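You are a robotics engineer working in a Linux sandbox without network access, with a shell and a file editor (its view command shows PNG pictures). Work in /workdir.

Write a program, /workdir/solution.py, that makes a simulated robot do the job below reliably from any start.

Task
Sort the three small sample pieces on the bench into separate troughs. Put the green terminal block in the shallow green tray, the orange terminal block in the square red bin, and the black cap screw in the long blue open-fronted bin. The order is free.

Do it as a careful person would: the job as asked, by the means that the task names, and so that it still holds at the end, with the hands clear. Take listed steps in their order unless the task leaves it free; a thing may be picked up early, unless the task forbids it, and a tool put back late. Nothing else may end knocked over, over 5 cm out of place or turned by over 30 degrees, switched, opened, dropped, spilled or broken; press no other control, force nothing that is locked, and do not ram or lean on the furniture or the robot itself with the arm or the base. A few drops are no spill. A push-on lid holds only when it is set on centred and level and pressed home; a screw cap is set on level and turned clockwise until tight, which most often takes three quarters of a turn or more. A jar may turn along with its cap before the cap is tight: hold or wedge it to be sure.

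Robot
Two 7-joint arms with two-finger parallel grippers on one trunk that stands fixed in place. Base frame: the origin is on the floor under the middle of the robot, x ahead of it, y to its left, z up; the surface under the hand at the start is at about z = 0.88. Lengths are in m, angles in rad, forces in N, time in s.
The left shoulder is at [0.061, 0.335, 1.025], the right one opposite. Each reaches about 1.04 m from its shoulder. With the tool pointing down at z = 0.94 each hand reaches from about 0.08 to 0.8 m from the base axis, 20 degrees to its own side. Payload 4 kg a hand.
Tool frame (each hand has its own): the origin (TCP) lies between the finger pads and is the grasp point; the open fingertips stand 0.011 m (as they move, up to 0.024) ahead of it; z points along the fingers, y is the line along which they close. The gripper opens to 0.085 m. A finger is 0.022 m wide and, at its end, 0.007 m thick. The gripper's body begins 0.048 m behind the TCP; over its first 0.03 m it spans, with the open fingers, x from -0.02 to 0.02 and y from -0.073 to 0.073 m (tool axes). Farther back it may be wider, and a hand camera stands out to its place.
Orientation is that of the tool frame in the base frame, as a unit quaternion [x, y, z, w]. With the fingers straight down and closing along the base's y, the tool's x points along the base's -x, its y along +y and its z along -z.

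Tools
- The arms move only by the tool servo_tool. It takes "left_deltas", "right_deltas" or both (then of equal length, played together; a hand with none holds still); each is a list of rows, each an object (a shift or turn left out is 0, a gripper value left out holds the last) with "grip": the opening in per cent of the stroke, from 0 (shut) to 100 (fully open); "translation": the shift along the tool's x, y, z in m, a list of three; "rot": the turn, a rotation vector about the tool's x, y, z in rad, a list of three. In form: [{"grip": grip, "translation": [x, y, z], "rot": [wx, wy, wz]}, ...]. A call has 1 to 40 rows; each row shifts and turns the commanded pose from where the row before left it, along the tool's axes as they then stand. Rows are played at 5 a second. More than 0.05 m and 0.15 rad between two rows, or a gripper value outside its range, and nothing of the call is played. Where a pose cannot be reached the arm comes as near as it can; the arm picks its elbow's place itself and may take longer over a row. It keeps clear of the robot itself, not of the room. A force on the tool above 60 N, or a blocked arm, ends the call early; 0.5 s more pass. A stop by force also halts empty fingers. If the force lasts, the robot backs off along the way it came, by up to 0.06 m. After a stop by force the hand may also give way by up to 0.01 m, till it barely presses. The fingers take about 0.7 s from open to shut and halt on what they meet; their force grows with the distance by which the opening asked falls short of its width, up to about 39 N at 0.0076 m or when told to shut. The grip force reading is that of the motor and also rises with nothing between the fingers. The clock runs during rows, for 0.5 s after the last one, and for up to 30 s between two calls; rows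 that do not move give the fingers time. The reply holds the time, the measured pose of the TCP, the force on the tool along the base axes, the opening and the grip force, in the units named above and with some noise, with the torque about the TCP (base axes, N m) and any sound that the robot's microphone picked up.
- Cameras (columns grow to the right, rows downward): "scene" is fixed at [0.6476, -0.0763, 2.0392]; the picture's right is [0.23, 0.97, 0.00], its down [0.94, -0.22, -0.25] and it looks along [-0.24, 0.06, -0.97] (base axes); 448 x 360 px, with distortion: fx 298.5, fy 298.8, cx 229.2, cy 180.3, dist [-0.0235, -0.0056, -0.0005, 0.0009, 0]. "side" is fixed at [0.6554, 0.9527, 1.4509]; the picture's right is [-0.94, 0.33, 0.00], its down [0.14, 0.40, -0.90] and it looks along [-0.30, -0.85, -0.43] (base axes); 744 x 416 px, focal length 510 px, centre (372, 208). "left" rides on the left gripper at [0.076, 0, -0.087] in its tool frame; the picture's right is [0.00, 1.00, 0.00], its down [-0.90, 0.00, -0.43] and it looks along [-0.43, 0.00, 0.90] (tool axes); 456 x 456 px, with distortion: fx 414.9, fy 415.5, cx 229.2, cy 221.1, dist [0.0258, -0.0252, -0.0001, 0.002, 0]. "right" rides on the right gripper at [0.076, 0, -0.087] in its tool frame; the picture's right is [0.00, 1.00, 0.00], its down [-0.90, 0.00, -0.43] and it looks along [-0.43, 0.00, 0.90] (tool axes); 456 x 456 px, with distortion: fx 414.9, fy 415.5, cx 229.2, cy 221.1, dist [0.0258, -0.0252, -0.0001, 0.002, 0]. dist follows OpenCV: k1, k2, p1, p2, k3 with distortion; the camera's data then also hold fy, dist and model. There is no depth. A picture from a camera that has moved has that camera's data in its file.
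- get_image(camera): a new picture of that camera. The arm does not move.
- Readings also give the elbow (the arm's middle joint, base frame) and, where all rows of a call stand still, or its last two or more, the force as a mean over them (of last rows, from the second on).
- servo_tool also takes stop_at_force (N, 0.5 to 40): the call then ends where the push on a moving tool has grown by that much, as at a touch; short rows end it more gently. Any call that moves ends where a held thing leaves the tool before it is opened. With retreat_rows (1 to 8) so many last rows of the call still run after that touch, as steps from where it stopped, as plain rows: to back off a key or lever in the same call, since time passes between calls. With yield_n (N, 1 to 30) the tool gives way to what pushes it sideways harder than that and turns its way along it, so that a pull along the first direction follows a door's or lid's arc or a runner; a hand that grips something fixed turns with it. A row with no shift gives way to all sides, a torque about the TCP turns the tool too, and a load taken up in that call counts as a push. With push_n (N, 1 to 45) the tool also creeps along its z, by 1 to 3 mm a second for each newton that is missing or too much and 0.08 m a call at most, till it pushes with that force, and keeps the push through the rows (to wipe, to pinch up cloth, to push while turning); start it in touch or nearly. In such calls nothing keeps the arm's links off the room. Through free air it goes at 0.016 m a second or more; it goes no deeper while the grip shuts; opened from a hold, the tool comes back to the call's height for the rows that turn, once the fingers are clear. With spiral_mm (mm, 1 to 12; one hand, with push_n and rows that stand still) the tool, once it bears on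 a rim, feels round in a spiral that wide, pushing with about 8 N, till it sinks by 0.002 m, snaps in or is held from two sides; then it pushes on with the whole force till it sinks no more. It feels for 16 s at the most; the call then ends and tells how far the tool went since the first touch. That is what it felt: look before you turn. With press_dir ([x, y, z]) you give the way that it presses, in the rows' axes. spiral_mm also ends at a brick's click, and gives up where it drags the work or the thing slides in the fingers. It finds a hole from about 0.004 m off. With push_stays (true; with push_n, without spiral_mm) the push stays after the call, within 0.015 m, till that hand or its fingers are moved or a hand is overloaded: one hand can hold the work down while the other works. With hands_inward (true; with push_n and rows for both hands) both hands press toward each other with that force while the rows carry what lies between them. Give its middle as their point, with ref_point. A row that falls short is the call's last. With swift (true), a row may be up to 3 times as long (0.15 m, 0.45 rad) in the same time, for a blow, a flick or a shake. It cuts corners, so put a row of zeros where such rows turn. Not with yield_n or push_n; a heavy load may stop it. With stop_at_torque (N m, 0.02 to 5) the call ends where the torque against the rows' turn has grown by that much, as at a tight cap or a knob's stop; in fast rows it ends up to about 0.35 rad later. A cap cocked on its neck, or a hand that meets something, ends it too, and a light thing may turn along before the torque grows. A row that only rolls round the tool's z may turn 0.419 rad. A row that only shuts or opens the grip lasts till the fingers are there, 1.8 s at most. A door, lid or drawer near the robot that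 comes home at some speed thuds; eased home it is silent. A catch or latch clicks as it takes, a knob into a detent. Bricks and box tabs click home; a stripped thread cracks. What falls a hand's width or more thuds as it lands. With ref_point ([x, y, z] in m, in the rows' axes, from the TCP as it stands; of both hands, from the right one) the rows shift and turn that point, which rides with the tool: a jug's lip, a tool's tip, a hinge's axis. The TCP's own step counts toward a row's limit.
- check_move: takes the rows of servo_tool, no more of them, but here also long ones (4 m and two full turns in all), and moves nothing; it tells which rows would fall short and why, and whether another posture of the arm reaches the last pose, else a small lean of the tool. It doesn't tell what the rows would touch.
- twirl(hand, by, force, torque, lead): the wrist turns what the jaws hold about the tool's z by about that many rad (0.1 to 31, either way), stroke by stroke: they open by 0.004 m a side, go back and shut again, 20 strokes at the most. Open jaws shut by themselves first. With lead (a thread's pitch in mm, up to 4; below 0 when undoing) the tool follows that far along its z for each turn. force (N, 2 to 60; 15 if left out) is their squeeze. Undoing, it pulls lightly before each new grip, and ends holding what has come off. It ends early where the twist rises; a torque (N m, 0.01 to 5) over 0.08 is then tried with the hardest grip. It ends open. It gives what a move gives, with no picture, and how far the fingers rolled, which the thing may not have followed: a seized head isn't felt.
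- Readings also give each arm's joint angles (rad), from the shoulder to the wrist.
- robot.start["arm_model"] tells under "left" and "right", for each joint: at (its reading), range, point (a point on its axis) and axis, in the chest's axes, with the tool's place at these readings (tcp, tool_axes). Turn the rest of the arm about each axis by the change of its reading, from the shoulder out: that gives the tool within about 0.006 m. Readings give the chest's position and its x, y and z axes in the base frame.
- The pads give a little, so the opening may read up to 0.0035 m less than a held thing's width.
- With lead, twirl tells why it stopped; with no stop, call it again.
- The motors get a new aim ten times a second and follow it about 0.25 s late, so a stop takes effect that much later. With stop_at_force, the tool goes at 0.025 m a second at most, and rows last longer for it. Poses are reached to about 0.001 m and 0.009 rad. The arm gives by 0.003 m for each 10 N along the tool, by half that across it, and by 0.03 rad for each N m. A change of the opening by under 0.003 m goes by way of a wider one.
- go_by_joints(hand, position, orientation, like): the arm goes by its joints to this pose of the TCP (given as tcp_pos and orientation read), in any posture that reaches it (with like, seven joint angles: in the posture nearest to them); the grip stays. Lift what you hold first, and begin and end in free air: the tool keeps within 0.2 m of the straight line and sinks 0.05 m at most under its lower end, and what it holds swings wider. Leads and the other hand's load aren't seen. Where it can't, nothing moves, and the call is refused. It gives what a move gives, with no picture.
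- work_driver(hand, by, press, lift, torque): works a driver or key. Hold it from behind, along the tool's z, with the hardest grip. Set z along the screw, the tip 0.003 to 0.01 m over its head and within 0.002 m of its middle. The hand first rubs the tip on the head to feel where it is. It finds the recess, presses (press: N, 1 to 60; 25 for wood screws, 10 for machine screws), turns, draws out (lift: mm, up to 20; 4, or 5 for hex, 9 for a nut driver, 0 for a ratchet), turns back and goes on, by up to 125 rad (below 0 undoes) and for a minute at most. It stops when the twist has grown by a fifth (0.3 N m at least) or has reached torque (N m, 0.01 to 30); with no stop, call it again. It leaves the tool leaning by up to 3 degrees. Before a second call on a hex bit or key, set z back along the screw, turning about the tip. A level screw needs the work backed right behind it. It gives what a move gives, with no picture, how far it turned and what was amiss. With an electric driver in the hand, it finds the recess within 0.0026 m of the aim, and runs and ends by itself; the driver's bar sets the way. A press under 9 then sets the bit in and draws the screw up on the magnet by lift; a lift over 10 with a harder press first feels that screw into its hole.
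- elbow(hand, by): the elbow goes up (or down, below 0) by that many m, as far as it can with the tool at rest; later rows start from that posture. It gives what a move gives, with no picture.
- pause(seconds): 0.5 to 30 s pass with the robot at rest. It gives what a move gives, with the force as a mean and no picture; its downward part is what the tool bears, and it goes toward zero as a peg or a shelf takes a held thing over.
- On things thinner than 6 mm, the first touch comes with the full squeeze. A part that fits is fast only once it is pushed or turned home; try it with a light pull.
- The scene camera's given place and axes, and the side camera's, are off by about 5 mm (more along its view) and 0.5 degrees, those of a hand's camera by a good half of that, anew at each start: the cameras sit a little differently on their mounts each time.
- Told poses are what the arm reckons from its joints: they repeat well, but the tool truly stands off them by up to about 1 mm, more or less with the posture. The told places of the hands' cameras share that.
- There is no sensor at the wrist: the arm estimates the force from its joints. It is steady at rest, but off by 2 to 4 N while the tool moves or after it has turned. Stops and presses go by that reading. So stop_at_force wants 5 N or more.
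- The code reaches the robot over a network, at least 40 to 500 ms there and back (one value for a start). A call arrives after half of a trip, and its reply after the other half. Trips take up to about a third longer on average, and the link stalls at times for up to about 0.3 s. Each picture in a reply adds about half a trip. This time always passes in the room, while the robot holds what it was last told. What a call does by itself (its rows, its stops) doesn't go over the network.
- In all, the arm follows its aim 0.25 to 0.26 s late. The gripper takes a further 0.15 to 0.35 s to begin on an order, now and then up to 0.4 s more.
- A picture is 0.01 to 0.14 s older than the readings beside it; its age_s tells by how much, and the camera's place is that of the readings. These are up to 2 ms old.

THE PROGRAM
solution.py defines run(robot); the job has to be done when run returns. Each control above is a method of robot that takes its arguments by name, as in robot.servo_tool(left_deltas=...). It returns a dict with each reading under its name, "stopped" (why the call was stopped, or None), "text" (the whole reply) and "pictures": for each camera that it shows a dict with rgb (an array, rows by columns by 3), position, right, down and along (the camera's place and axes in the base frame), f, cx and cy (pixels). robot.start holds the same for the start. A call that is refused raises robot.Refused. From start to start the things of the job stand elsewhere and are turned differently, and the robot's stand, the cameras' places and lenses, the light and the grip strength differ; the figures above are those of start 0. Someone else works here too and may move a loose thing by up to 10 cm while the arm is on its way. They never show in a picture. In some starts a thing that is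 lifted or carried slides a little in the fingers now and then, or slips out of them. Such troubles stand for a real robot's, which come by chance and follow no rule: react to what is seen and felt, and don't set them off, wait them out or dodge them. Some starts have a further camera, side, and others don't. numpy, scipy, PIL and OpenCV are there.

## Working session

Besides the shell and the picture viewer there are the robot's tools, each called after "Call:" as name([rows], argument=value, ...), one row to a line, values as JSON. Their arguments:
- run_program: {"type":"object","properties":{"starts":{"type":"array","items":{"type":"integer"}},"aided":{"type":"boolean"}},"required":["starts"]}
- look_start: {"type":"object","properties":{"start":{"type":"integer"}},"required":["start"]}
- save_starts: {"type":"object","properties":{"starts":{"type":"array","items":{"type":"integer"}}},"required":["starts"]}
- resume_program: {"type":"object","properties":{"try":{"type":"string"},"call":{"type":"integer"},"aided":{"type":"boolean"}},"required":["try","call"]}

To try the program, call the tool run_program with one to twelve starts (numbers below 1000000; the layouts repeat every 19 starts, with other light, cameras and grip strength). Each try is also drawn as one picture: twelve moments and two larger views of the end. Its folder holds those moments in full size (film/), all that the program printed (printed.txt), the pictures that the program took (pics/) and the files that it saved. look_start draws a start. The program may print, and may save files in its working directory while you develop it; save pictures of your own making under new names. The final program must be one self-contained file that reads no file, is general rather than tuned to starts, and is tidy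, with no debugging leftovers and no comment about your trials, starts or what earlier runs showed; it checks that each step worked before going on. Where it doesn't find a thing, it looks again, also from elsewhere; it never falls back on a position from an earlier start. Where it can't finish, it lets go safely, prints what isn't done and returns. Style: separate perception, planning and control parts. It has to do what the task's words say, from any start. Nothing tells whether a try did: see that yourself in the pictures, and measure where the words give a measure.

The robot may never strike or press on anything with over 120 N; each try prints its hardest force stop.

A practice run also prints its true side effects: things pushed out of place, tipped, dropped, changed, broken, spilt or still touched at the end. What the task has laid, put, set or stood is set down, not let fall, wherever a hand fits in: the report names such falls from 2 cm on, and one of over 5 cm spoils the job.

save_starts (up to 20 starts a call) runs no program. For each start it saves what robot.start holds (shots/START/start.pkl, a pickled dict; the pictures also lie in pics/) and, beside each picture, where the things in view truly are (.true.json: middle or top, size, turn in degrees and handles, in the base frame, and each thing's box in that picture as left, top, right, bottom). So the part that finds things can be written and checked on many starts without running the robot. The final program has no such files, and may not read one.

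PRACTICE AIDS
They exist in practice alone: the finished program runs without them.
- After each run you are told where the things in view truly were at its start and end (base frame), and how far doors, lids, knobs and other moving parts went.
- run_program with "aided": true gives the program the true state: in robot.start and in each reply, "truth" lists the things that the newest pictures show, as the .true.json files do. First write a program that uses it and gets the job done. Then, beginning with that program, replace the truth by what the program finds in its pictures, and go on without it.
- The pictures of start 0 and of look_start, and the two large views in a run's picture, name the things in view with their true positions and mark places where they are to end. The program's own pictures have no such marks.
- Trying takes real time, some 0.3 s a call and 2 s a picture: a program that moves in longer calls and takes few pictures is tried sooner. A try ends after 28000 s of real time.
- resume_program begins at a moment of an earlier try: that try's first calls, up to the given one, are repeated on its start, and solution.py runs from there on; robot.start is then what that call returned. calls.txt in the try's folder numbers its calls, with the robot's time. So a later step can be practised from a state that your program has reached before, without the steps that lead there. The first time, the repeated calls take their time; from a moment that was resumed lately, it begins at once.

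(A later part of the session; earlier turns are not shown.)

Call:
run_program(starts=[100,101,102,103,104,105,106,107,108,109,110,111], aided=true)

```text
start 100: the program ran to its end; ended at 163 s after 102 calls; force stops 0; side effects: none; picture: runs/010_start100/film.png
truly, at the start (base frame, m): terminal block middle [0.488, 0.029, 0.893], turned 123.0 degrees; green pass tray middle [0.659, 0.069, 0.902], turned 87.0 degrees; terminal block middle [0.409, -0.251, 0.893], turned -172.0 degrees; red reject bin middle [0.645, -0.263, 0.92], turned 1.0 degrees; cap screw middle [0.346, -0.052, 0.886], turned 105.0 degrees; screw bin middle [0.459, 0.351, 0.942], turned -66.0 degrees
truly, at the end (base frame, m): terminal block middle [0.659, 0.068, 0.897], turned 176.0 degrees; green pass tray middle [0.659, 0.069, 0.902], turned 87.0 degrees; terminal block middle [0.645, -0.262, 0.897], turned -178.0 degrees; red reject bin middle [0.645, -0.263, 0.92], turned 1.0 degrees; cap screw middle [0.427, 0.341, 0.889], turned -160.0 degrees; screw bin middle [0.459, 0.351, 0.942], turned -66.0 degrees
truly, parts that move: top drawer slides from 0 (shut) to 420 (open) mm: 0 at the start, 0 to 0 on the way, 0 at the end; parts scale tare button slides from 0 (shut) to 2 (open) mm: -0 at the start, -0 to -0 on the way, -0 at the end; zero button slides from 0 (shut) to 4 (open) mm: -0 at the start, -0 to -0 on the way, -0 at the end; home button slides from 0 (shut) to 4 (open) mm: -0 at the start, -0 to -0 on the way, -0 at the end; shuttle button slides from 0 (shut) to 4 (open) mm: -0 at the start, -0 to -0 on the way, -0 at the end; index button slides from 0 (shut) to 4 (open) mm: -0 at the start, -0 to -0 on the way, -0 at the end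; emergency stop slides from 0 (shut) to 9 (open) mm: 0 at the start, 0 to 0 on the way, 0 at the end; station button slides from 0 (shut) to 4 (open) mm: -0 at the start, -0 to -0 on the way, -0 at the end
orange terminal block: the fingers shut to 0.000 m, which isn't its width
green terminal block is in the green tray
orange terminal block is in the red bin
black cap screw is in the blue bin
cpu 8 s

start 101: the program ran to its end; ended at 172 s after 84 calls; force stops 0; side effects: none; picture: runs/010_start101/film.png
truly, at the start (base frame, m): terminal block middle [0.35, 0.2, 0.893], turned 175.0 degrees; green pass tray middle [0.546, -0.003, 0.902], turned 5.0 degrees; terminal block middle [0.462, -0.303, 0.893], turned -158.0 degrees; red reject bin middle [0.636, -0.343, 0.92], turned -97.0 degrees; cap screw middle [0.373, -0.012, 0.886], turned -93.0 degrees; screw bin middle [0.741, 0.263, 0.942], turned 172.0 degrees
truly, at the end (base frame, m): terminal block middle [0.547, -0.003, 0.897], turned -176.0 degrees; green pass tray middle [0.546, -0.003, 0.902], turned 5.0 degrees; terminal block middle [0.636, -0.343, 0.897], turned 173.0 degrees; red reject bin middle [0.636, -0.343, 0.92], turned -97.0 degrees; cap screw middle [0.736, 0.233, 0.889], turned -98.0 degrees; screw bin middle [0.741, 0.263, 0.942], turned 172.0 degrees
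truly, parts that move: parts scale tare button slides from 0 (shut) to 2 (open) mm: -0 at the start, -0 to -0 on the way, -0 at the end; top drawer slides from 0 (shut) to 420 (open) mm: 0 at the start, 0 to 0 on the way, 0 at the end; middle drawer slides from 0 (shut) to 420 (open) mm: 0 at the start, 0 to 0 on the way, 0 at the end; zero button slides from 0 (shut) to 4 (open) mm: -0 at the start, -0 to -0 on the way, -0 at the end; home button slides from 0 (shut) to 4 (open) mm: -0 at the start, -0 to -0 on the way, -0 at the end; shuttle button slides from 0 (shut) to 4 (open) mm: -0 at the start, -0 to -0 on the way, -0 at the end; index button slides from 0 (shut) to 4 (open) mm: -0 at the start, -0 to -0 on the way, -0 at the end; station button slides from 0 (shut) to 4 (open) mm: -0 at the start, -0 to -0 on the way, -0 at the end
green terminal block is in the green tray
orange terminal block is in the red bin
black cap screw is in the blue bin
cpu 8 s

start 102: the program ran to its end; ended at 158 s after 83 calls; force stops 0; side effects: none; picture: runs/010_start102/film.png
truly, at the start (base frame, m): terminal block middle [0.4, 0.257, 0.893], turned 77.0 degrees; green pass tray middle [0.616, -0.076, 0.902], turned -177.0 degrees; terminal block middle [0.348, -0.061, 0.893], turned -114.0 degrees; red reject bin middle [0.45, -0.325, 0.92], turned -176.0 degrees; cap screw middle [0.394, -0.101, 0.886], turned 101.0 degrees; screw bin middle [0.722, 0.221, 0.942], turned 129.0 degrees
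truly, at the end (base frame, m): terminal block middle [0.615, -0.076, 0.897], turned 94.0 degrees; green pass tray middle [0.616, -0.076, 0.902], turned -177.0 degrees; terminal block middle [0.45, -0.325, 0.897], turned -176.0 degrees; red reject bin middle [0.45, -0.325, 0.92], turned -176.0 degrees; cap screw middle [0.696, 0.2, 0.89], turned -141.0 degrees; screw bin middle [0.722, 0.221, 0.942], turned 129.0 degrees
truly, parts that move: test fixture clamp turns from 90 (shut) to 0 (open) degrees: 0 at the start, 0 to 0 on the way, 0 at the end; parts scale tare button slides from 0 (shut) to 2 (open) mm: -0 at the start, -0 to -0 on the way, -0 at the end; home button slides from 0 (shut) to 4 (open) mm: -0 at the start, -0 to -0 on the way, -0 at the end; zero button slides from 0 (shut) to 4 (open) mm: -0 at the start, -0 to -0 on the way, -0 at the end; shuttle button slides from 0 (shut) to 4 (open) mm: -0 at the start, -0 to -0 on the way, -0 at the end; index button slides from 0 (shut) to 4 (open) mm: -0 at the start, -0 to -0 on the way, -0 at the end; top drawer slides from 0 (shut) to 420 (open) mm: 0 at the start, 0 to 0 on the way, 0 at the end; emergency stop slides from 0 (shut) to 9 (open) mm: 0 at the start, 0 to 0 on the way, 0 at the end
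green terminal block is in the green tray
orange terminal block is in the red bin
black cap screw is in the blue bin
cpu 8 s

start 103: the program ran to its end; ended at 187 s after 110 calls; force stops 0; side effects: none; picture: runs/010_start103/film.png
truly, at the start (base frame, m): terminal block middle [0.473, 0.22, 0.893], turned -94.0 degrees; green pass tray middle [0.681, 0.056, 0.902], turned -79.0 degrees; terminal block middle [0.448, -0.12, 0.893], turned -40.0 degrees; red reject bin middle [0.697, -0.258, 0.92], turned -3.0 degrees; cap screw middle [0.559, -0.191, 0.886], turned -68.0 degrees; screw bin middle [0.645, 0.353, 0.942], turned -4.0 degrees
truly, at the end (base frame, m): terminal block middle [0.681, 0.056, 0.897], turned -79.0 degrees; green pass tray middle [0.681, 0.056, 0.902], turned -79.0 degrees; terminal block middle [0.696, -0.258, 0.897], turned -92.0 degrees; red reject bin middle [0.697, -0.258, 0.92], turned -3.0 degrees; cap screw middle [0.647, 0.376, 0.889], turned -94.0 degrees; screw bin middle [0.645, 0.353, 0.942], turned -4.0 degrees
truly, parts that move: top drawer slides from 0 (shut) to 420 (open) mm: 0 at the start, 0 to 0 on the way, 0 at the end; parts scale tare button slides from 0 (shut) to 2 (open) mm: -0 at the start, -0 to -0 on the way, -0 at the end; zero button slides from 0 (shut) to 4 (open) mm: -0 at the start, -0 to -0 on the way, -0 at the end; home button slides from 0 (shut) to 4 (open) mm: -0 at the start, -0 to -0 on the way, -0 at the end; shuttle button slides from 0 (shut) to 4 (open) mm: -0 at the start, -0 to -0 on the way, -0 at the end; index button slides from 0 (shut) to 4 (open) mm: -0 at the start, -0 to -0 on the way, -0 at the end; emergency stop slides from 0 (shut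) to 9 (open) mm: 0 at the start, 0 to 0 on the way, 0 at the end; station button slides from 0 (shut) to 4 (open) mm: -0 at the start, -0 to -0 on the way, -0 at the end
green terminal block is in the green tray
orange terminal block is in the red bin
black cap screw is in the blue bin
cpu 10 s

start 104: the program ran to its end; ended at 175 s after 89 calls; force stops 0; side effects: none; picture: runs/010_start104/film.png
truly, at the start (base frame, m): terminal block middle [0.337, -0.01, 0.893], turned -54.0 degrees; green pass tray middle [0.606, 0.021, 0.902], turned 128.0 degrees; terminal block middle [0.307, 0.071, 0.893], turned -178.0 degrees; red reject bin middle [0.598, -0.258, 0.92], turned -174.0 degrees; cap screw middle [0.4, -0.196, 0.886], turned -169.0 degrees; screw bin middle [0.53, 0.494, 0.942], turned 4.0 degrees
truly, at the end (base frame, m): terminal block middle [0.606, 0.022, 0.897], turned -52.0 degrees; green pass tray middle [0.606, 0.021, 0.902], turned 128.0 degrees; terminal block middle [0.597, -0.259, 0.897], turned 96.0 degrees; red reject bin middle [0.598, -0.258, 0.92], turned -174.0 degrees; cap screw middle [0.531, 0.466, 0.89], turned -86.0 degrees; screw bin middle [0.53, 0.494, 0.942], turned 4.0 degrees
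truly, parts that move: top drawer slides from 0 (shut) to 420 (open) mm: 0 at the start, 0 to 0 on the way, 0 at the end; middle drawer slides from 0 (shut) to 420 (open) mm: 0 at the start, 0 to 0 on the way, 0 at the end; parts scale tare button slides from 0 (shut) to 2 (open) mm: -0 at the start, -0 to -0 on the way, -0 at the end; zero button slides from 0 (shut) to 4 (open) mm: -0 at the start, -0 to -0 on the way, -0 at the end; home button slides from 0 (shut) to 4 (open) mm: -0 at the start, -0 to -0 on the way, -0 at the end; shuttle button slides from 0 (shut) to 4 (open) mm: -0 at the start, -0 to -0 on the way, -0 at the end; emergency stop slides from 0 (shut) to 9 (open) mm: 0 at the start, 0 to 0 on the way, 0 at the end; index button slides from 0 (shut) to 4 (open) mm: -0 at the start, -0 to -0 on the way, -0 at the end
green terminal block is in the green tray
orange terminal block is in the red bin
black cap screw is in the blue bin
cpu 8 s

start 105: the program ran to its end; ended at 187 s after 104 calls; force stops 0; side effects: none; picture: runs/010_start105/film.png
truly, at the start (base frame, m): terminal block middle [0.412, 0.274, 0.893], turned -32.0 degrees; green pass tray middle [0.6, 0.04, 0.902], turned 4.0 degrees; terminal block middle [0.586, -0.14, 0.893], turned 126.0 degrees; red reject bin middle [0.57, -0.317, 0.92], turned -95.0 degrees; cap screw middle [0.339, 0.032, 0.886], turned 50.0 degrees; screw bin middle [0.689, 0.336, 0.942], turned -24.0 degrees
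truly, at the end (base frame, m): terminal block middle [0.598, 0.037, 0.897], turned -87.0 degrees; green pass tray middle [0.6, 0.04, 0.902], turned 4.0 degrees; terminal block middle [0.571, -0.317, 0.897], turned 85.0 degrees; red reject bin middle [0.57, -0.317, 0.92], turned -95.0 degrees; cap screw middle [0.686, 0.334, 0.89], turned 68.0 degrees; screw bin middle [0.689, 0.336, 0.942], turned -24.0 degrees
truly, parts that move: test fixture clamp turns from 90 (shut) to 0 (open) degrees: 0 at the start, 0 to 0 on the way, 0 at the end; top drawer slides from 0 (shut) to 420 (open) mm: 0 at the start, 0 to 0 on the way, 0 at the end; shuttle button slides from 0 (shut) to 4 (open) mm: -0 at the start, -0 to -0 on the way, -0 at the end; home button slides from 0 (shut) to 4 (open) mm: -0 at the start, -0 to -0 on the way, -0 at the end; index button slides from 0 (shut) to 4 (open) mm: -0 at the start, -0 to -0 on the way, -0 at the end; zero button slides from 0 (shut) to 4 (open) mm: -0 at the start, -0 to -0 on the way, -0 at the end; station button slides from 0 (shut) to 4 (open) mm: -0 at the start, -0 to -0 on the way, -0 at the end; test button slides from 0 (shut) to 4 (open) mm: -0 at the start, -0 to -0 on the way, -0 at the end
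green terminal block: it left the fingers
green terminal block is in the green tray
orange terminal block is in the red bin
black cap screw is in the blue bin
cpu 8 s

start 106: the program ran to its end; ended at 162 s after 90 calls; force stops 0; side effects: none; picture: runs/010_start106/film.png
truly, at the start (base frame, m): terminal block middle [0.456, -0.012, 0.893], turned -88.0 degrees; green pass tray middle [0.73, -0.07, 0.902], turned -90.0 degrees; terminal block middle [0.594, -0.182, 0.893], turned 118.0 degrees; red reject bin middle [0.641, -0.35, 0.92], turned 147.0 degrees; cap screw middle [0.558, -0.078, 0.886], turned 112.0 degrees; screw bin middle [0.537, 0.236, 0.942], turned 7.0 degrees
truly, at the end (base frame, m): terminal block middle [0.71, -0.095, 0.897], turned -90.0 degrees; green pass tray middle [0.73, -0.07, 0.902], turned -90.0 degrees; terminal block middle [0.64, -0.35, 0.897], turned 58.0 degrees; red reject bin middle [0.641, -0.35, 0.92], turned 147.0 degrees; cap screw middle [0.537, 0.269, 0.889], turned 94.0 degrees; screw bin middle [0.537, 0.236, 0.942], turned 7.0 degrees
truly, parts that move: top drawer slides from 0 (shut) to 420 (open) mm: 0 at the start, 0 to 0 on the way, 0 at the end; middle drawer slides from 0 (shut) to 420 (open) mm: 0 at the start, 0 to 0 on the way, 0 at the end; parts scale tare button slides from 0 (shut) to 2 (open) mm: -0 at the start, -0 to -0 on the way, -0 at the end; zero button slides from 0 (shut) to 4 (open) mm: -0 at the start, -0 to -0 on the way, -0 at the end; home button slides from 0 (shut) to 4 (open) mm: -0 at the start, -0 to -0 on the way, -0 at the end; shuttle button slides from 0 (shut) to 4 (open) mm: -0 at the start, -0 to -0 on the way, -0 at the end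; emergency stop slides from 0 (shut) to 9 (open) mm: 0 at the start, 0 to 0 on the way, 0 at the end; index button slides from 0 (shut) to 4 (open) mm: -0 at the start, -0 to -0 on the way, -0 at the end
green terminal block is in the green tray
orange terminal block is in the red bin
black cap screw is in the blue bin
cpu 11 s

start 107: the program ran to its end; ended at 193 s after 90 calls; force stops 0; side effects: none; picture: runs/010_start107/film.png
truly, at the start (base frame, m): terminal block middle [0.45, 0.149, 0.893], turned 76.0 degrees; green pass tray middle [0.628, 0.03, 0.902], turned -90.0 degrees; terminal block middle [0.4, -0.239, 0.893], turned -150.0 degrees; red reject bin middle [0.539, -0.277, 0.92], turned 93.0 degrees; cap screw middle [0.355, 0.262, 0.886], turned -165.0 degrees; screw bin middle [0.44, 0.469, 0.942], turned 86.0 degrees
truly, at the end (base frame, m): terminal block middle [0.63, 0.03, 0.897], turned 91.0 degrees; green pass tray middle [0.628, 0.03, 0.902], turned -90.0 degrees; terminal block middle [0.542, -0.275, 0.897], turned -177.0 degrees; red reject bin middle [0.539, -0.277, 0.92], turned 93.0 degrees; cap screw middle [0.407, 0.471, 0.89], turned 176.0 degrees; screw bin middle [0.44, 0.469, 0.942], turned 86.0 degrees
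truly, parts that move: top drawer slides from 0 (shut) to 420 (open) mm: 0 at the start, 0 to 0 on the way, 0 at the end; test fixture clamp pad slides from 0 (shut) to 3 (open) mm: -0 at the start, -0 to -0 on the way, -0 at the end; test fixture clamp turns from 90 (shut) to 0 (open) degrees: 0 at the start, 0 to 0 on the way, 0 at the end; test fixture tilting table turns from 0 (shut) to 65 (open) degrees: 0 at the start, 0 to 0 on the way, 0 at the end; shuttle button slides from 0 (shut) to 4 (open) mm: -0 at the start, -0 to -0 on the way, -0 at the end; index button slides from 0 (shut) to 4 (open) mm: -0 at the start, -0 to -0 on the way, -0 at the end; home button slides from 0 (shut) to 4 (open) mm: -0 at the start, -0 to -0 on the way, -0 at the end; station button slides from 0 (shut) to 4 (open) mm: -0 at the start, -0 to -0 on the way, -0 at the end
green terminal block is in the green tray
orange terminal block is in the red bin
black cap screw is in the blue bin
cpu 9 s

start 108: the program ran to its end; ended at 176 s after 90 calls; force stops 0; side effects: none; picture: runs/010_start108/film.png
truly, at the start (base frame, m): terminal block middle [0.397, 0.125, 0.893], turned 104.0 degrees; green pass tray middle [0.629, -0.02, 0.902], turned -90.0 degrees; terminal block middle [0.359, -0.115, 0.893], turned 28.0 degrees; red reject bin middle [0.512, -0.307, 0.92], turned 39.0 degrees; cap screw middle [0.5, 0.082, 0.886], turned -76.0 degrees; screw bin middle [0.523, 0.31, 0.942], turned 136.0 degrees
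truly, at the end (base frame, m): terminal block middle [0.628, -0.018, 0.897], turned 91.0 degrees; green pass tray middle [0.629, -0.02, 0.902], turned -90.0 degrees; terminal block middle [0.511, -0.306, 0.897], turned -51.0 degrees; red reject bin middle [0.512, -0.307, 0.92], turned 39.0 degrees; cap screw middle [0.503, 0.288, 0.889], turned -133.0 degrees; screw bin middle [0.523, 0.31, 0.942], turned 136.0 degrees
truly, parts that move: top drawer slides from 0 (shut) to 420 (open) mm: 0 at the start, 0 to 0 on the way, 0 at the end; parts scale tare button slides from 0 (shut) to 2 (open) mm: -0 at the start, -0 to -0 on the way, -0 at the end; zero button slides from 0 (shut) to 4 (open) mm: -0 at the start, -0 to -0 on the way, -0 at the end; home button slides from 0 (shut) to 4 (open) mm: -0 at the start, -0 to -0 on the way, -0 at the end; shuttle button slides from 0 (shut) to 4 (open) mm: -0 at the start, -0 to -0 on the way, -0 at the end; emergency stop slides from 0 (shut) to 9 (open) mm: 0 at the start, 0 to 0 on the way, 0 at the end; index button slides from 0 (shut) to 4 (open) mm: -0 at the start, -0 to -0 on the way, -0 at the end; station button slides from 0 (shut) to 4 (open) mm: -0 at the start, -0 to -0 on the way, -0 at the end
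green terminal block is in the green tray
orange terminal block is in the red bin
black cap screw is in the blue bin
cpu 10 s

start 109: the program ran to its end; ended at 162 s after 97 calls; force stops 0; side effects: none; picture: runs/010_start109/film.png
truly, at the start (base frame, m): terminal block middle [0.395, 0.255, 0.893], turned -26.0 degrees; green pass tray middle [0.612, -0.059, 0.902], turned 15.0 degrees; terminal block middle [0.404, -0.333, 0.893], turned 124.0 degrees; red reject bin middle [0.557, -0.334, 0.92], turned 163.0 degrees; cap screw middle [0.438, 0.138, 0.886], turned -25.0 degrees; screw bin middle [0.674, 0.292, 0.942], turned -95.0 degrees
truly, at the end (base frame, m): terminal block middle [0.612, -0.06, 0.897], turned -75.0 degrees; green pass tray middle [0.612, -0.059, 0.902], turned 15.0 degrees; terminal block middle [0.556, -0.333, 0.897], turned 73.0 degrees; red reject bin middle [0.557, -0.334, 0.92], turned 163.0 degrees; cap screw middle [0.653, 0.294, 0.889], turned -5.0 degrees; screw bin middle [0.674, 0.292, 0.942], turned -95.0 degrees
truly, parts that move: parts scale tare button slides from 0 (shut) to 2 (open) mm: -0 at the start, -0 to -0 on the way, -0 at the end; zero button slides from 0 (shut) to 4 (open) mm: -0 at the start, -0 to -0 on the way, -0 at the end; home button slides from 0 (shut) to 4 (open) mm: -0 at the start, -0 to -0 on the way, -0 at the end; top drawer slides from 0 (shut) to 420 (open) mm: 0 at the start, 0 to 0 on the way, 0 at the end; shuttle button slides from 0 (shut) to 4 (open) mm: -0 at the start, -0 to -0 on the way, -0 at the end; index button slides from 0 (shut) to 4 (open) mm: -0 at the start, -0 to -0 on the way, -0 at the end; middle drawer slides from 0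 (shut) to 420 (open) mm: 0 at the start, 0 to 0 on the way, 0 at the end; test fixture clamp pad slides from 0 (shut) to 3 (open) mm: -0 at the start, -0 to -0 on the way, -0 at the end
orange terminal block: it left the fingers
green terminal block is in the green tray
orange terminal block is in the red bin
black cap screw is in the blue bin
cpu 11 s

start 110: the program ran to its end; ended at 187 s after 103 calls; force stops 0; side effects: none; picture: runs/010_start110/film.png
truly, at the start (base frame, m): terminal block middle [0.571, 0.18, 0.893], turned 128.0 degrees; green pass tray middle [0.532, 0.012, 0.902], turned 169.0 degrees; terminal block middle [0.428, -0.145, 0.893], turned 38.0 degrees; red reject bin middle [0.57, -0.225, 0.92], turned -90.0 degrees; cap screw middle [0.374, 0.232, 0.886], turned 27.0 degrees; screw bin middle [0.558, 0.36, 0.942], turned 127.0 degrees
truly, at the end (base frame, m): terminal block middle [0.533, 0.013, 0.897], turned 79.0 degrees; green pass tray middle [0.532, 0.012, 0.902], turned 169.0 degrees; terminal block middle [0.573, -0.225, 0.897], turned 0.0 degrees; red reject bin middle [0.57, -0.225, 0.92], turned -90.0 degrees; cap screw middle [0.431, 0.299, 0.886], turned 171.0 degrees; screw bin middle [0.558, 0.36, 0.942], turned 127.0 degrees
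truly, parts that move: top drawer slides from 0 (shut) to 420 (open) mm: 0 at the start, 0 to 0 on the way, 0 at the end; parts scale tare button slides from 0 (shut) to 2 (open) mm: -0 at the start, -0 to -0 on the way, -0 at the end; home button slides from 0 (shut) to 4 (open) mm: -0 at the start, -0 to -0 on the way, -0 at the end; zero button slides from 0 (shut) to 4 (open) mm: -0 at the start, -0 to -0 on the way, -0 at the end; shuttle button slides from 0 (shut) to 4 (open) mm: -0 at the start, -0 to -0 on the way, -0 at the end; index button slides from 0 (shut) to 4 (open) mm: -0 at the start, -0 to -0 on the way, -0 at the end; station button slides from 0 (shut) to 4 (open) mm: -0 at the start, -0 to -0 on the way, -0 at the end; test button slides from 0 (shut) to 4 (open) mm: -0 at the start, -0 to -0 on the way, -0 at the end
black cap screw: the fingers shut to 0.000 m, which isn't its width
black cap screw: no hand fits round it
black cap screw: no hand fits round it
black cap screw: no hand fits round it
black cap screw: no hand fits round it
black cap screw: no hand fits round it
green terminal block is in the green tray
orange terminal block is in the red bin
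NOT DONE: black cap screw is not known to be in the blue bin
cpu 18 s

start 111: the program ran to its end; ended at 154 s after 85 calls; force stops 0; side effects: none; picture: runs/010_start111/film.png
truly, at the start (base frame, m): terminal block middle [0.344, 0.101, 0.893], turned 143.0 degrees; green pass tray middle [0.678, 0.012, 0.902], turned 84.0 degrees; terminal block middle [0.524, -0.044, 0.893], turned 131.0 degrees; red reject bin middle [0.668, -0.313, 0.92], turned 116.0 degrees; cap screw middle [0.482, -0.111, 0.886], turned -174.0 degrees; screw bin middle [0.523, 0.336, 0.942], turned -21.0 degrees
truly, at the end (base frame, m): terminal block middle [0.657, 0.014, 0.897], turned 174.0 degrees; green pass tray middle [0.678, 0.012, 0.902], turned 84.0 degrees; terminal block middle [0.668, -0.314, 0.897], turned 116.0 degrees; red reject bin middle [0.668, -0.313, 0.92], turned 116.0 degrees; cap screw middle [0.512, 0.305, 0.89], turned -111.0 degrees; screw bin middle [0.523, 0.336, 0.942], turned -21.0 degrees
truly, parts that move: top drawer slides from 0 (shut) to 420 (open) mm: 0 at the start, 0 to 0 on the way, 0 at the end; parts scale tare button slides from 0 (shut) to 2 (open) mm: -0 at the start, -0 to -0 on the way, -0 at the end; zero button slides from 0 (shut) to 4 (open) mm: -0 at the start, -0 to -0 on the way, -0 at the end; home button slides from 0 (shut) to 4 (open) mm: -0 at the start, -0 to -0 on the way, -0 at the end; shuttle button slides from 0 (shut) to 4 (open) mm: -0 at the start, -0 to -0 on the way, -0 at the end; index button slides from 0 (shut) to 4 (open) mm: -0 at the start, -0 to -0 on the way, -0 at the end; emergency stop slides from 0 (shut) to 9 (open) mm: 0 at the start, 0 to 0 on the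 way, 0 at the end; station button slides from 0 (shut) to 4 (open) mm: -0 at the start, -0 to -0 on the way, -0 at the end
green terminal block is in the green tray
orange terminal block is in the red bin
black cap screw is in the blue bin
cpu 7 s
```

```bash
cd /workdir; cat runs/010_start110/log.txt | cut -c1-200; python3 dev/rv.py 10.110:8 10.110:31 10.110:32 10.110:33 10.110:35 10.110:36
```

```text
   v0 #0 scene grB[-6.7 12.1 -0.4] reB[-6.4 15.5 0.5] blB[-5.5 12.5 0.2] gr[-7.0 11.3 1.0] or[-5.3 12.9 -3.6] bl[-5.6 11.9 -1.7]
   v1 #0 left grB[1.7 -2.2 -0.3] blB[2.1 -0.3 0.2] gr[-3.1 -2.0 -19.6] bl[-0.8 -2.1 0.0]
   v2 #0 right grB[1.1 5.3 0.9] reB[-1.1 1.7 -0.3] or[-1.2 1.2 -0.7]
   v3 #5 scene grB[1.1 5.3 0.9] reB[-1.1 1.7 -0.3] blB[2.1 -0.3 0.2] gr[-3.1 -2.0 -19.6] or[-1.2 1.2 -0.7] bl[-0.8 -2.1 0.0]
   v4 #7 left blB[0.4 1.9 -0.0] bl[0.7 -0.7 -0.1]
   v5 #9 left blB[-0.1 4.6 -0.4] bl[0.8 0.5 -0.1]
   v6 #11 left bl[0.1 0.9 -0.5]
   v7 #13 left grB[0.8 -1.0 0.2] blB[1.7 1.5 0.2] bl[-0.9 -0.3 0.5]
 calibrated left [-0.1  0.9  0. ]
   v8 #15 left bl[0.4 0.0 -0.0]
   v9 #16 scene grB[0.8 -1.0 0.2] reB[-1.1 1.7 -0.3] blB[1.7 1.5 0.2] gr[-3.1 -2.0 -19.6] or[-1.2 1.2 -0.7]
LINED UP black cap screw (True, 'left', 0.008, 0.028, 0.0141, 0.04)
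 descend #19 left to [0.37  0.23  0.905] lean 0.00: height -1.8 mm; lateral [-0.5 -0.2] [-0.3, 0.2, 3.6] [ 0.3  0.2 -0.   2.1  0.   0.8 -0.8]
 grip #21 0.000 -> 0.0000
 grip #22 0.028 -> 0.0276
black cap screw: the fingers shut to 0.000 m, which isn't its width
   v10 #25 scene grB[0.8 -1.0 0.2] reB[-1.1 1.7 -0.3] blB[1.7 1.5 0.2] gr[-3.1 -2.0 -19.6] or[-1.2 1.2 -0.7]
   v11 #28 left grB[1.3 1.1 -0.2] blB[2.2 4.1 -0.2] gr[0.5 0.4 -5.8]
   v12 #29 scene grB[1.3 1.1 -0.2] reB[-1.1 1.7 -0.3] blB[2.2 4.1 -0.2] or[-1.2 1.2 -0.7]
LINED UP green terminal block (True, 'left', 0.027, 0.047, 0.0212, 0.02)
 descend #32 left to [0.571 0.18  0.906] lean 0.00: height -0.4 mm; lateral [-0.5 -0.3] [1.3, -0.2, -0.4] [ 0.3  0.6  0.   1.4 -0.   1.1  0.8]
 grip #33 0.000 -> 0.0271
   v13 #36 left grB[0.8 -0.7 -0.1]
     #40 t=76.6 left stop: stopped in row 9 (left hand): the force on the tool changed by as much as was asked; the commanded pose now li [0.5329, 0.0109, 0.91] [0.6, 0.6, 0.1] w 0.0271 []
 descend #40 left to [0.533 0.011 0.911] lean 0.00: height -0.7 mm; lateral [ 0.1 -0.4] [0.6, 0.6, 0.1] [ 0.5  0.7 -0.1  1.2  0.1  1.2  1.1]
 grip #41 0.035 -> 0.0348
   v14 #44 left grB[0.9 -0.6 -0.1] gr[1.7 6.3 -0.6]
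   v15 #46 left 
   v16 #48 left blB[2.6 -0.0 -0.1] bl[-1.0 -2.1 1.5]
   v17 #50 left blB[2.9 2.6 -0.1] bl[0.3 0.0 1.1]
   v18 #51 scene grB[0.9 -0.6 -0.1] reB[-1.1 1.7 -0.3] blB[2.9 2.6 -0.1] or[-1.2 1.2 -0.7]
black cap screw: no hand fits round it
   v19 #53 scene grB[0.9 -0.6 -0.1] reB[-1.1 1.7 -0.3] blB[2.9 2.6 -0.1] or[-1.2 1.2 -0.7] bl[0.3 0.0 1.1]
   v20 #56 right grB[1.7 3.0 0.0] reB[-0.3 2.2 -0.3] or[-1.1 1.9 -0.3]
   v21 #58 right grB[3.2 -1.3 -0.3] reB[1.3 -0.6 -0.1] or[2.0 0.9 -0.0]
   v22 #60 right grB[1.1 5.4 2.5] reB[-0.6 -2.1 -0.2] or[1.7 -2.6 -1.5]
   v23 #62 right grB[-1.5 0.6 -0.4] or[-1.9 -1.9 0.8]
 calibrated right [-2.  -1.6  0. ]
     #63 t=118.3 straighten right [ 1.06  0.28  0.81  1.49 -0.21  1.46 -2.13] -> [ 0.48  0.24  0.01  1.47 -0.    1.43 -2.35] [0.4264, -0.1431, 1.08] None
   v24 #65 right grB[1.9 -0.4 -0.1] reB[-1.9 -1.8 -0.4] or[0.7 -0.6 -0.6]
   v25 #66 scene grB[1.9 -0.4 -0.1] reB[-1.9 -1.8 -0.4] blB[2.9 2.6 -0.1] bl[0.3 0.0 1.1]
LINED UP orange terminal block (True, 'right', 0.027, 0.035, 0.0133, 1.68)
 descend #69 right to [ 0.424 -0.149  0.91 ] lean 0.35: height -0.5 mm; lateral [-0.5 -0.4] [1.1, -0.4, 0.4] [ 0.1  0.3 -0.4  2.2  0.   0.4  0.2]
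 grip #70 0.000 -> 0.0269
   v26 #73 right reB[0.3 -0.3 -0.2]
     #77 t=146.7 right stop: stopped in row 4 (right hand): the force on the tool changed by as much as was asked; the commanded pose now l [0.5699, -0.2255, 0.9201] [0.0, -1.2, 0.4] w 0.0269 []
 descend #77 right to [ 0.57  -0.225  0.911] lean 0.00: height 9.4 mm; lateral [-0.4 -0.2] [0.0, -1.2, 0.4] [ 0.1  0.6 -0.2  1.4  0.2  1.1 -0.3]
 grip #78 0.035 -> 0.0353
   v27 #81 right reB[0.5 -0.2 -0.1] or[0.3 -0.9 -1.4]
   v28 #85 left blB[2.9 2.6 -0.1] bl[0.6 0.1 0.8]
   v29 #86 scene grB[1.9 -0.4 -0.1] reB[0.5 -0.2 -0.1] blB[2.9 2.6 -0.1]
black cap screw: no hand fits round it
   v30 #88 scene grB[1.9 -0.4 -0.1] reB[0.5 -0.2 -0.1] blB[2.9 2.6 -0.1] bl[0.6 0.1 0.8]
   v31 #90 left blB[3.0 2.6 -0.1] bl[0.5 0.1 1.2]
   v32 #91 scene grB[1.9 -0.4 -0.1] reB[0.5 -0.2 -0.1] blB[3.0 2.6 -0.1]
black cap screw: no hand fits round it
   v33 #93 scene grB[1.9 -0.4 -0.1] reB[0.5 -0.2 -0.1] blB[3.0 2.6 -0.1] bl[0.5 0.1 1.2]
   v34 #95 left blB[2.8 2.3 -0.1] bl[0.4 -0.2 1.0]
   v35 #96 scene grB[1.9 -0.4 -0.1] reB[0.5 -0.2 -0.1] blB[2.8 2.3 -0.1]
black cap screw: no hand fits round it
   v36 #98 scene grB[1.9 -0.4 -0.1] reB[0.5 -0.2 -0.1] blB[2.8 2.3 -0.1] bl[0.4 -0.2 1.0]
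   v37 #100 left blB[2.9 2.7 -0.1] bl[0.4 0.2 1.1]
   v38 #101 scene grB[1.9 -0.4 -0.1] reB[0.5 -0.2 -0.1] blB[2.9 2.7 -0.1]
black cap screw: no hand fits round it
   v39 #103 scene grB[1.9 -0.4 -0.1] reB[0.5 -0.2 -0.1] blB[2.9 2.7 -0.1] bl[0.4 0.2 1.1]
green terminal block is in the green tray
orange terminal block is in the red bin
NOT DONE: black cap screw is not known to be in the blue bin
cpu 18 s
```

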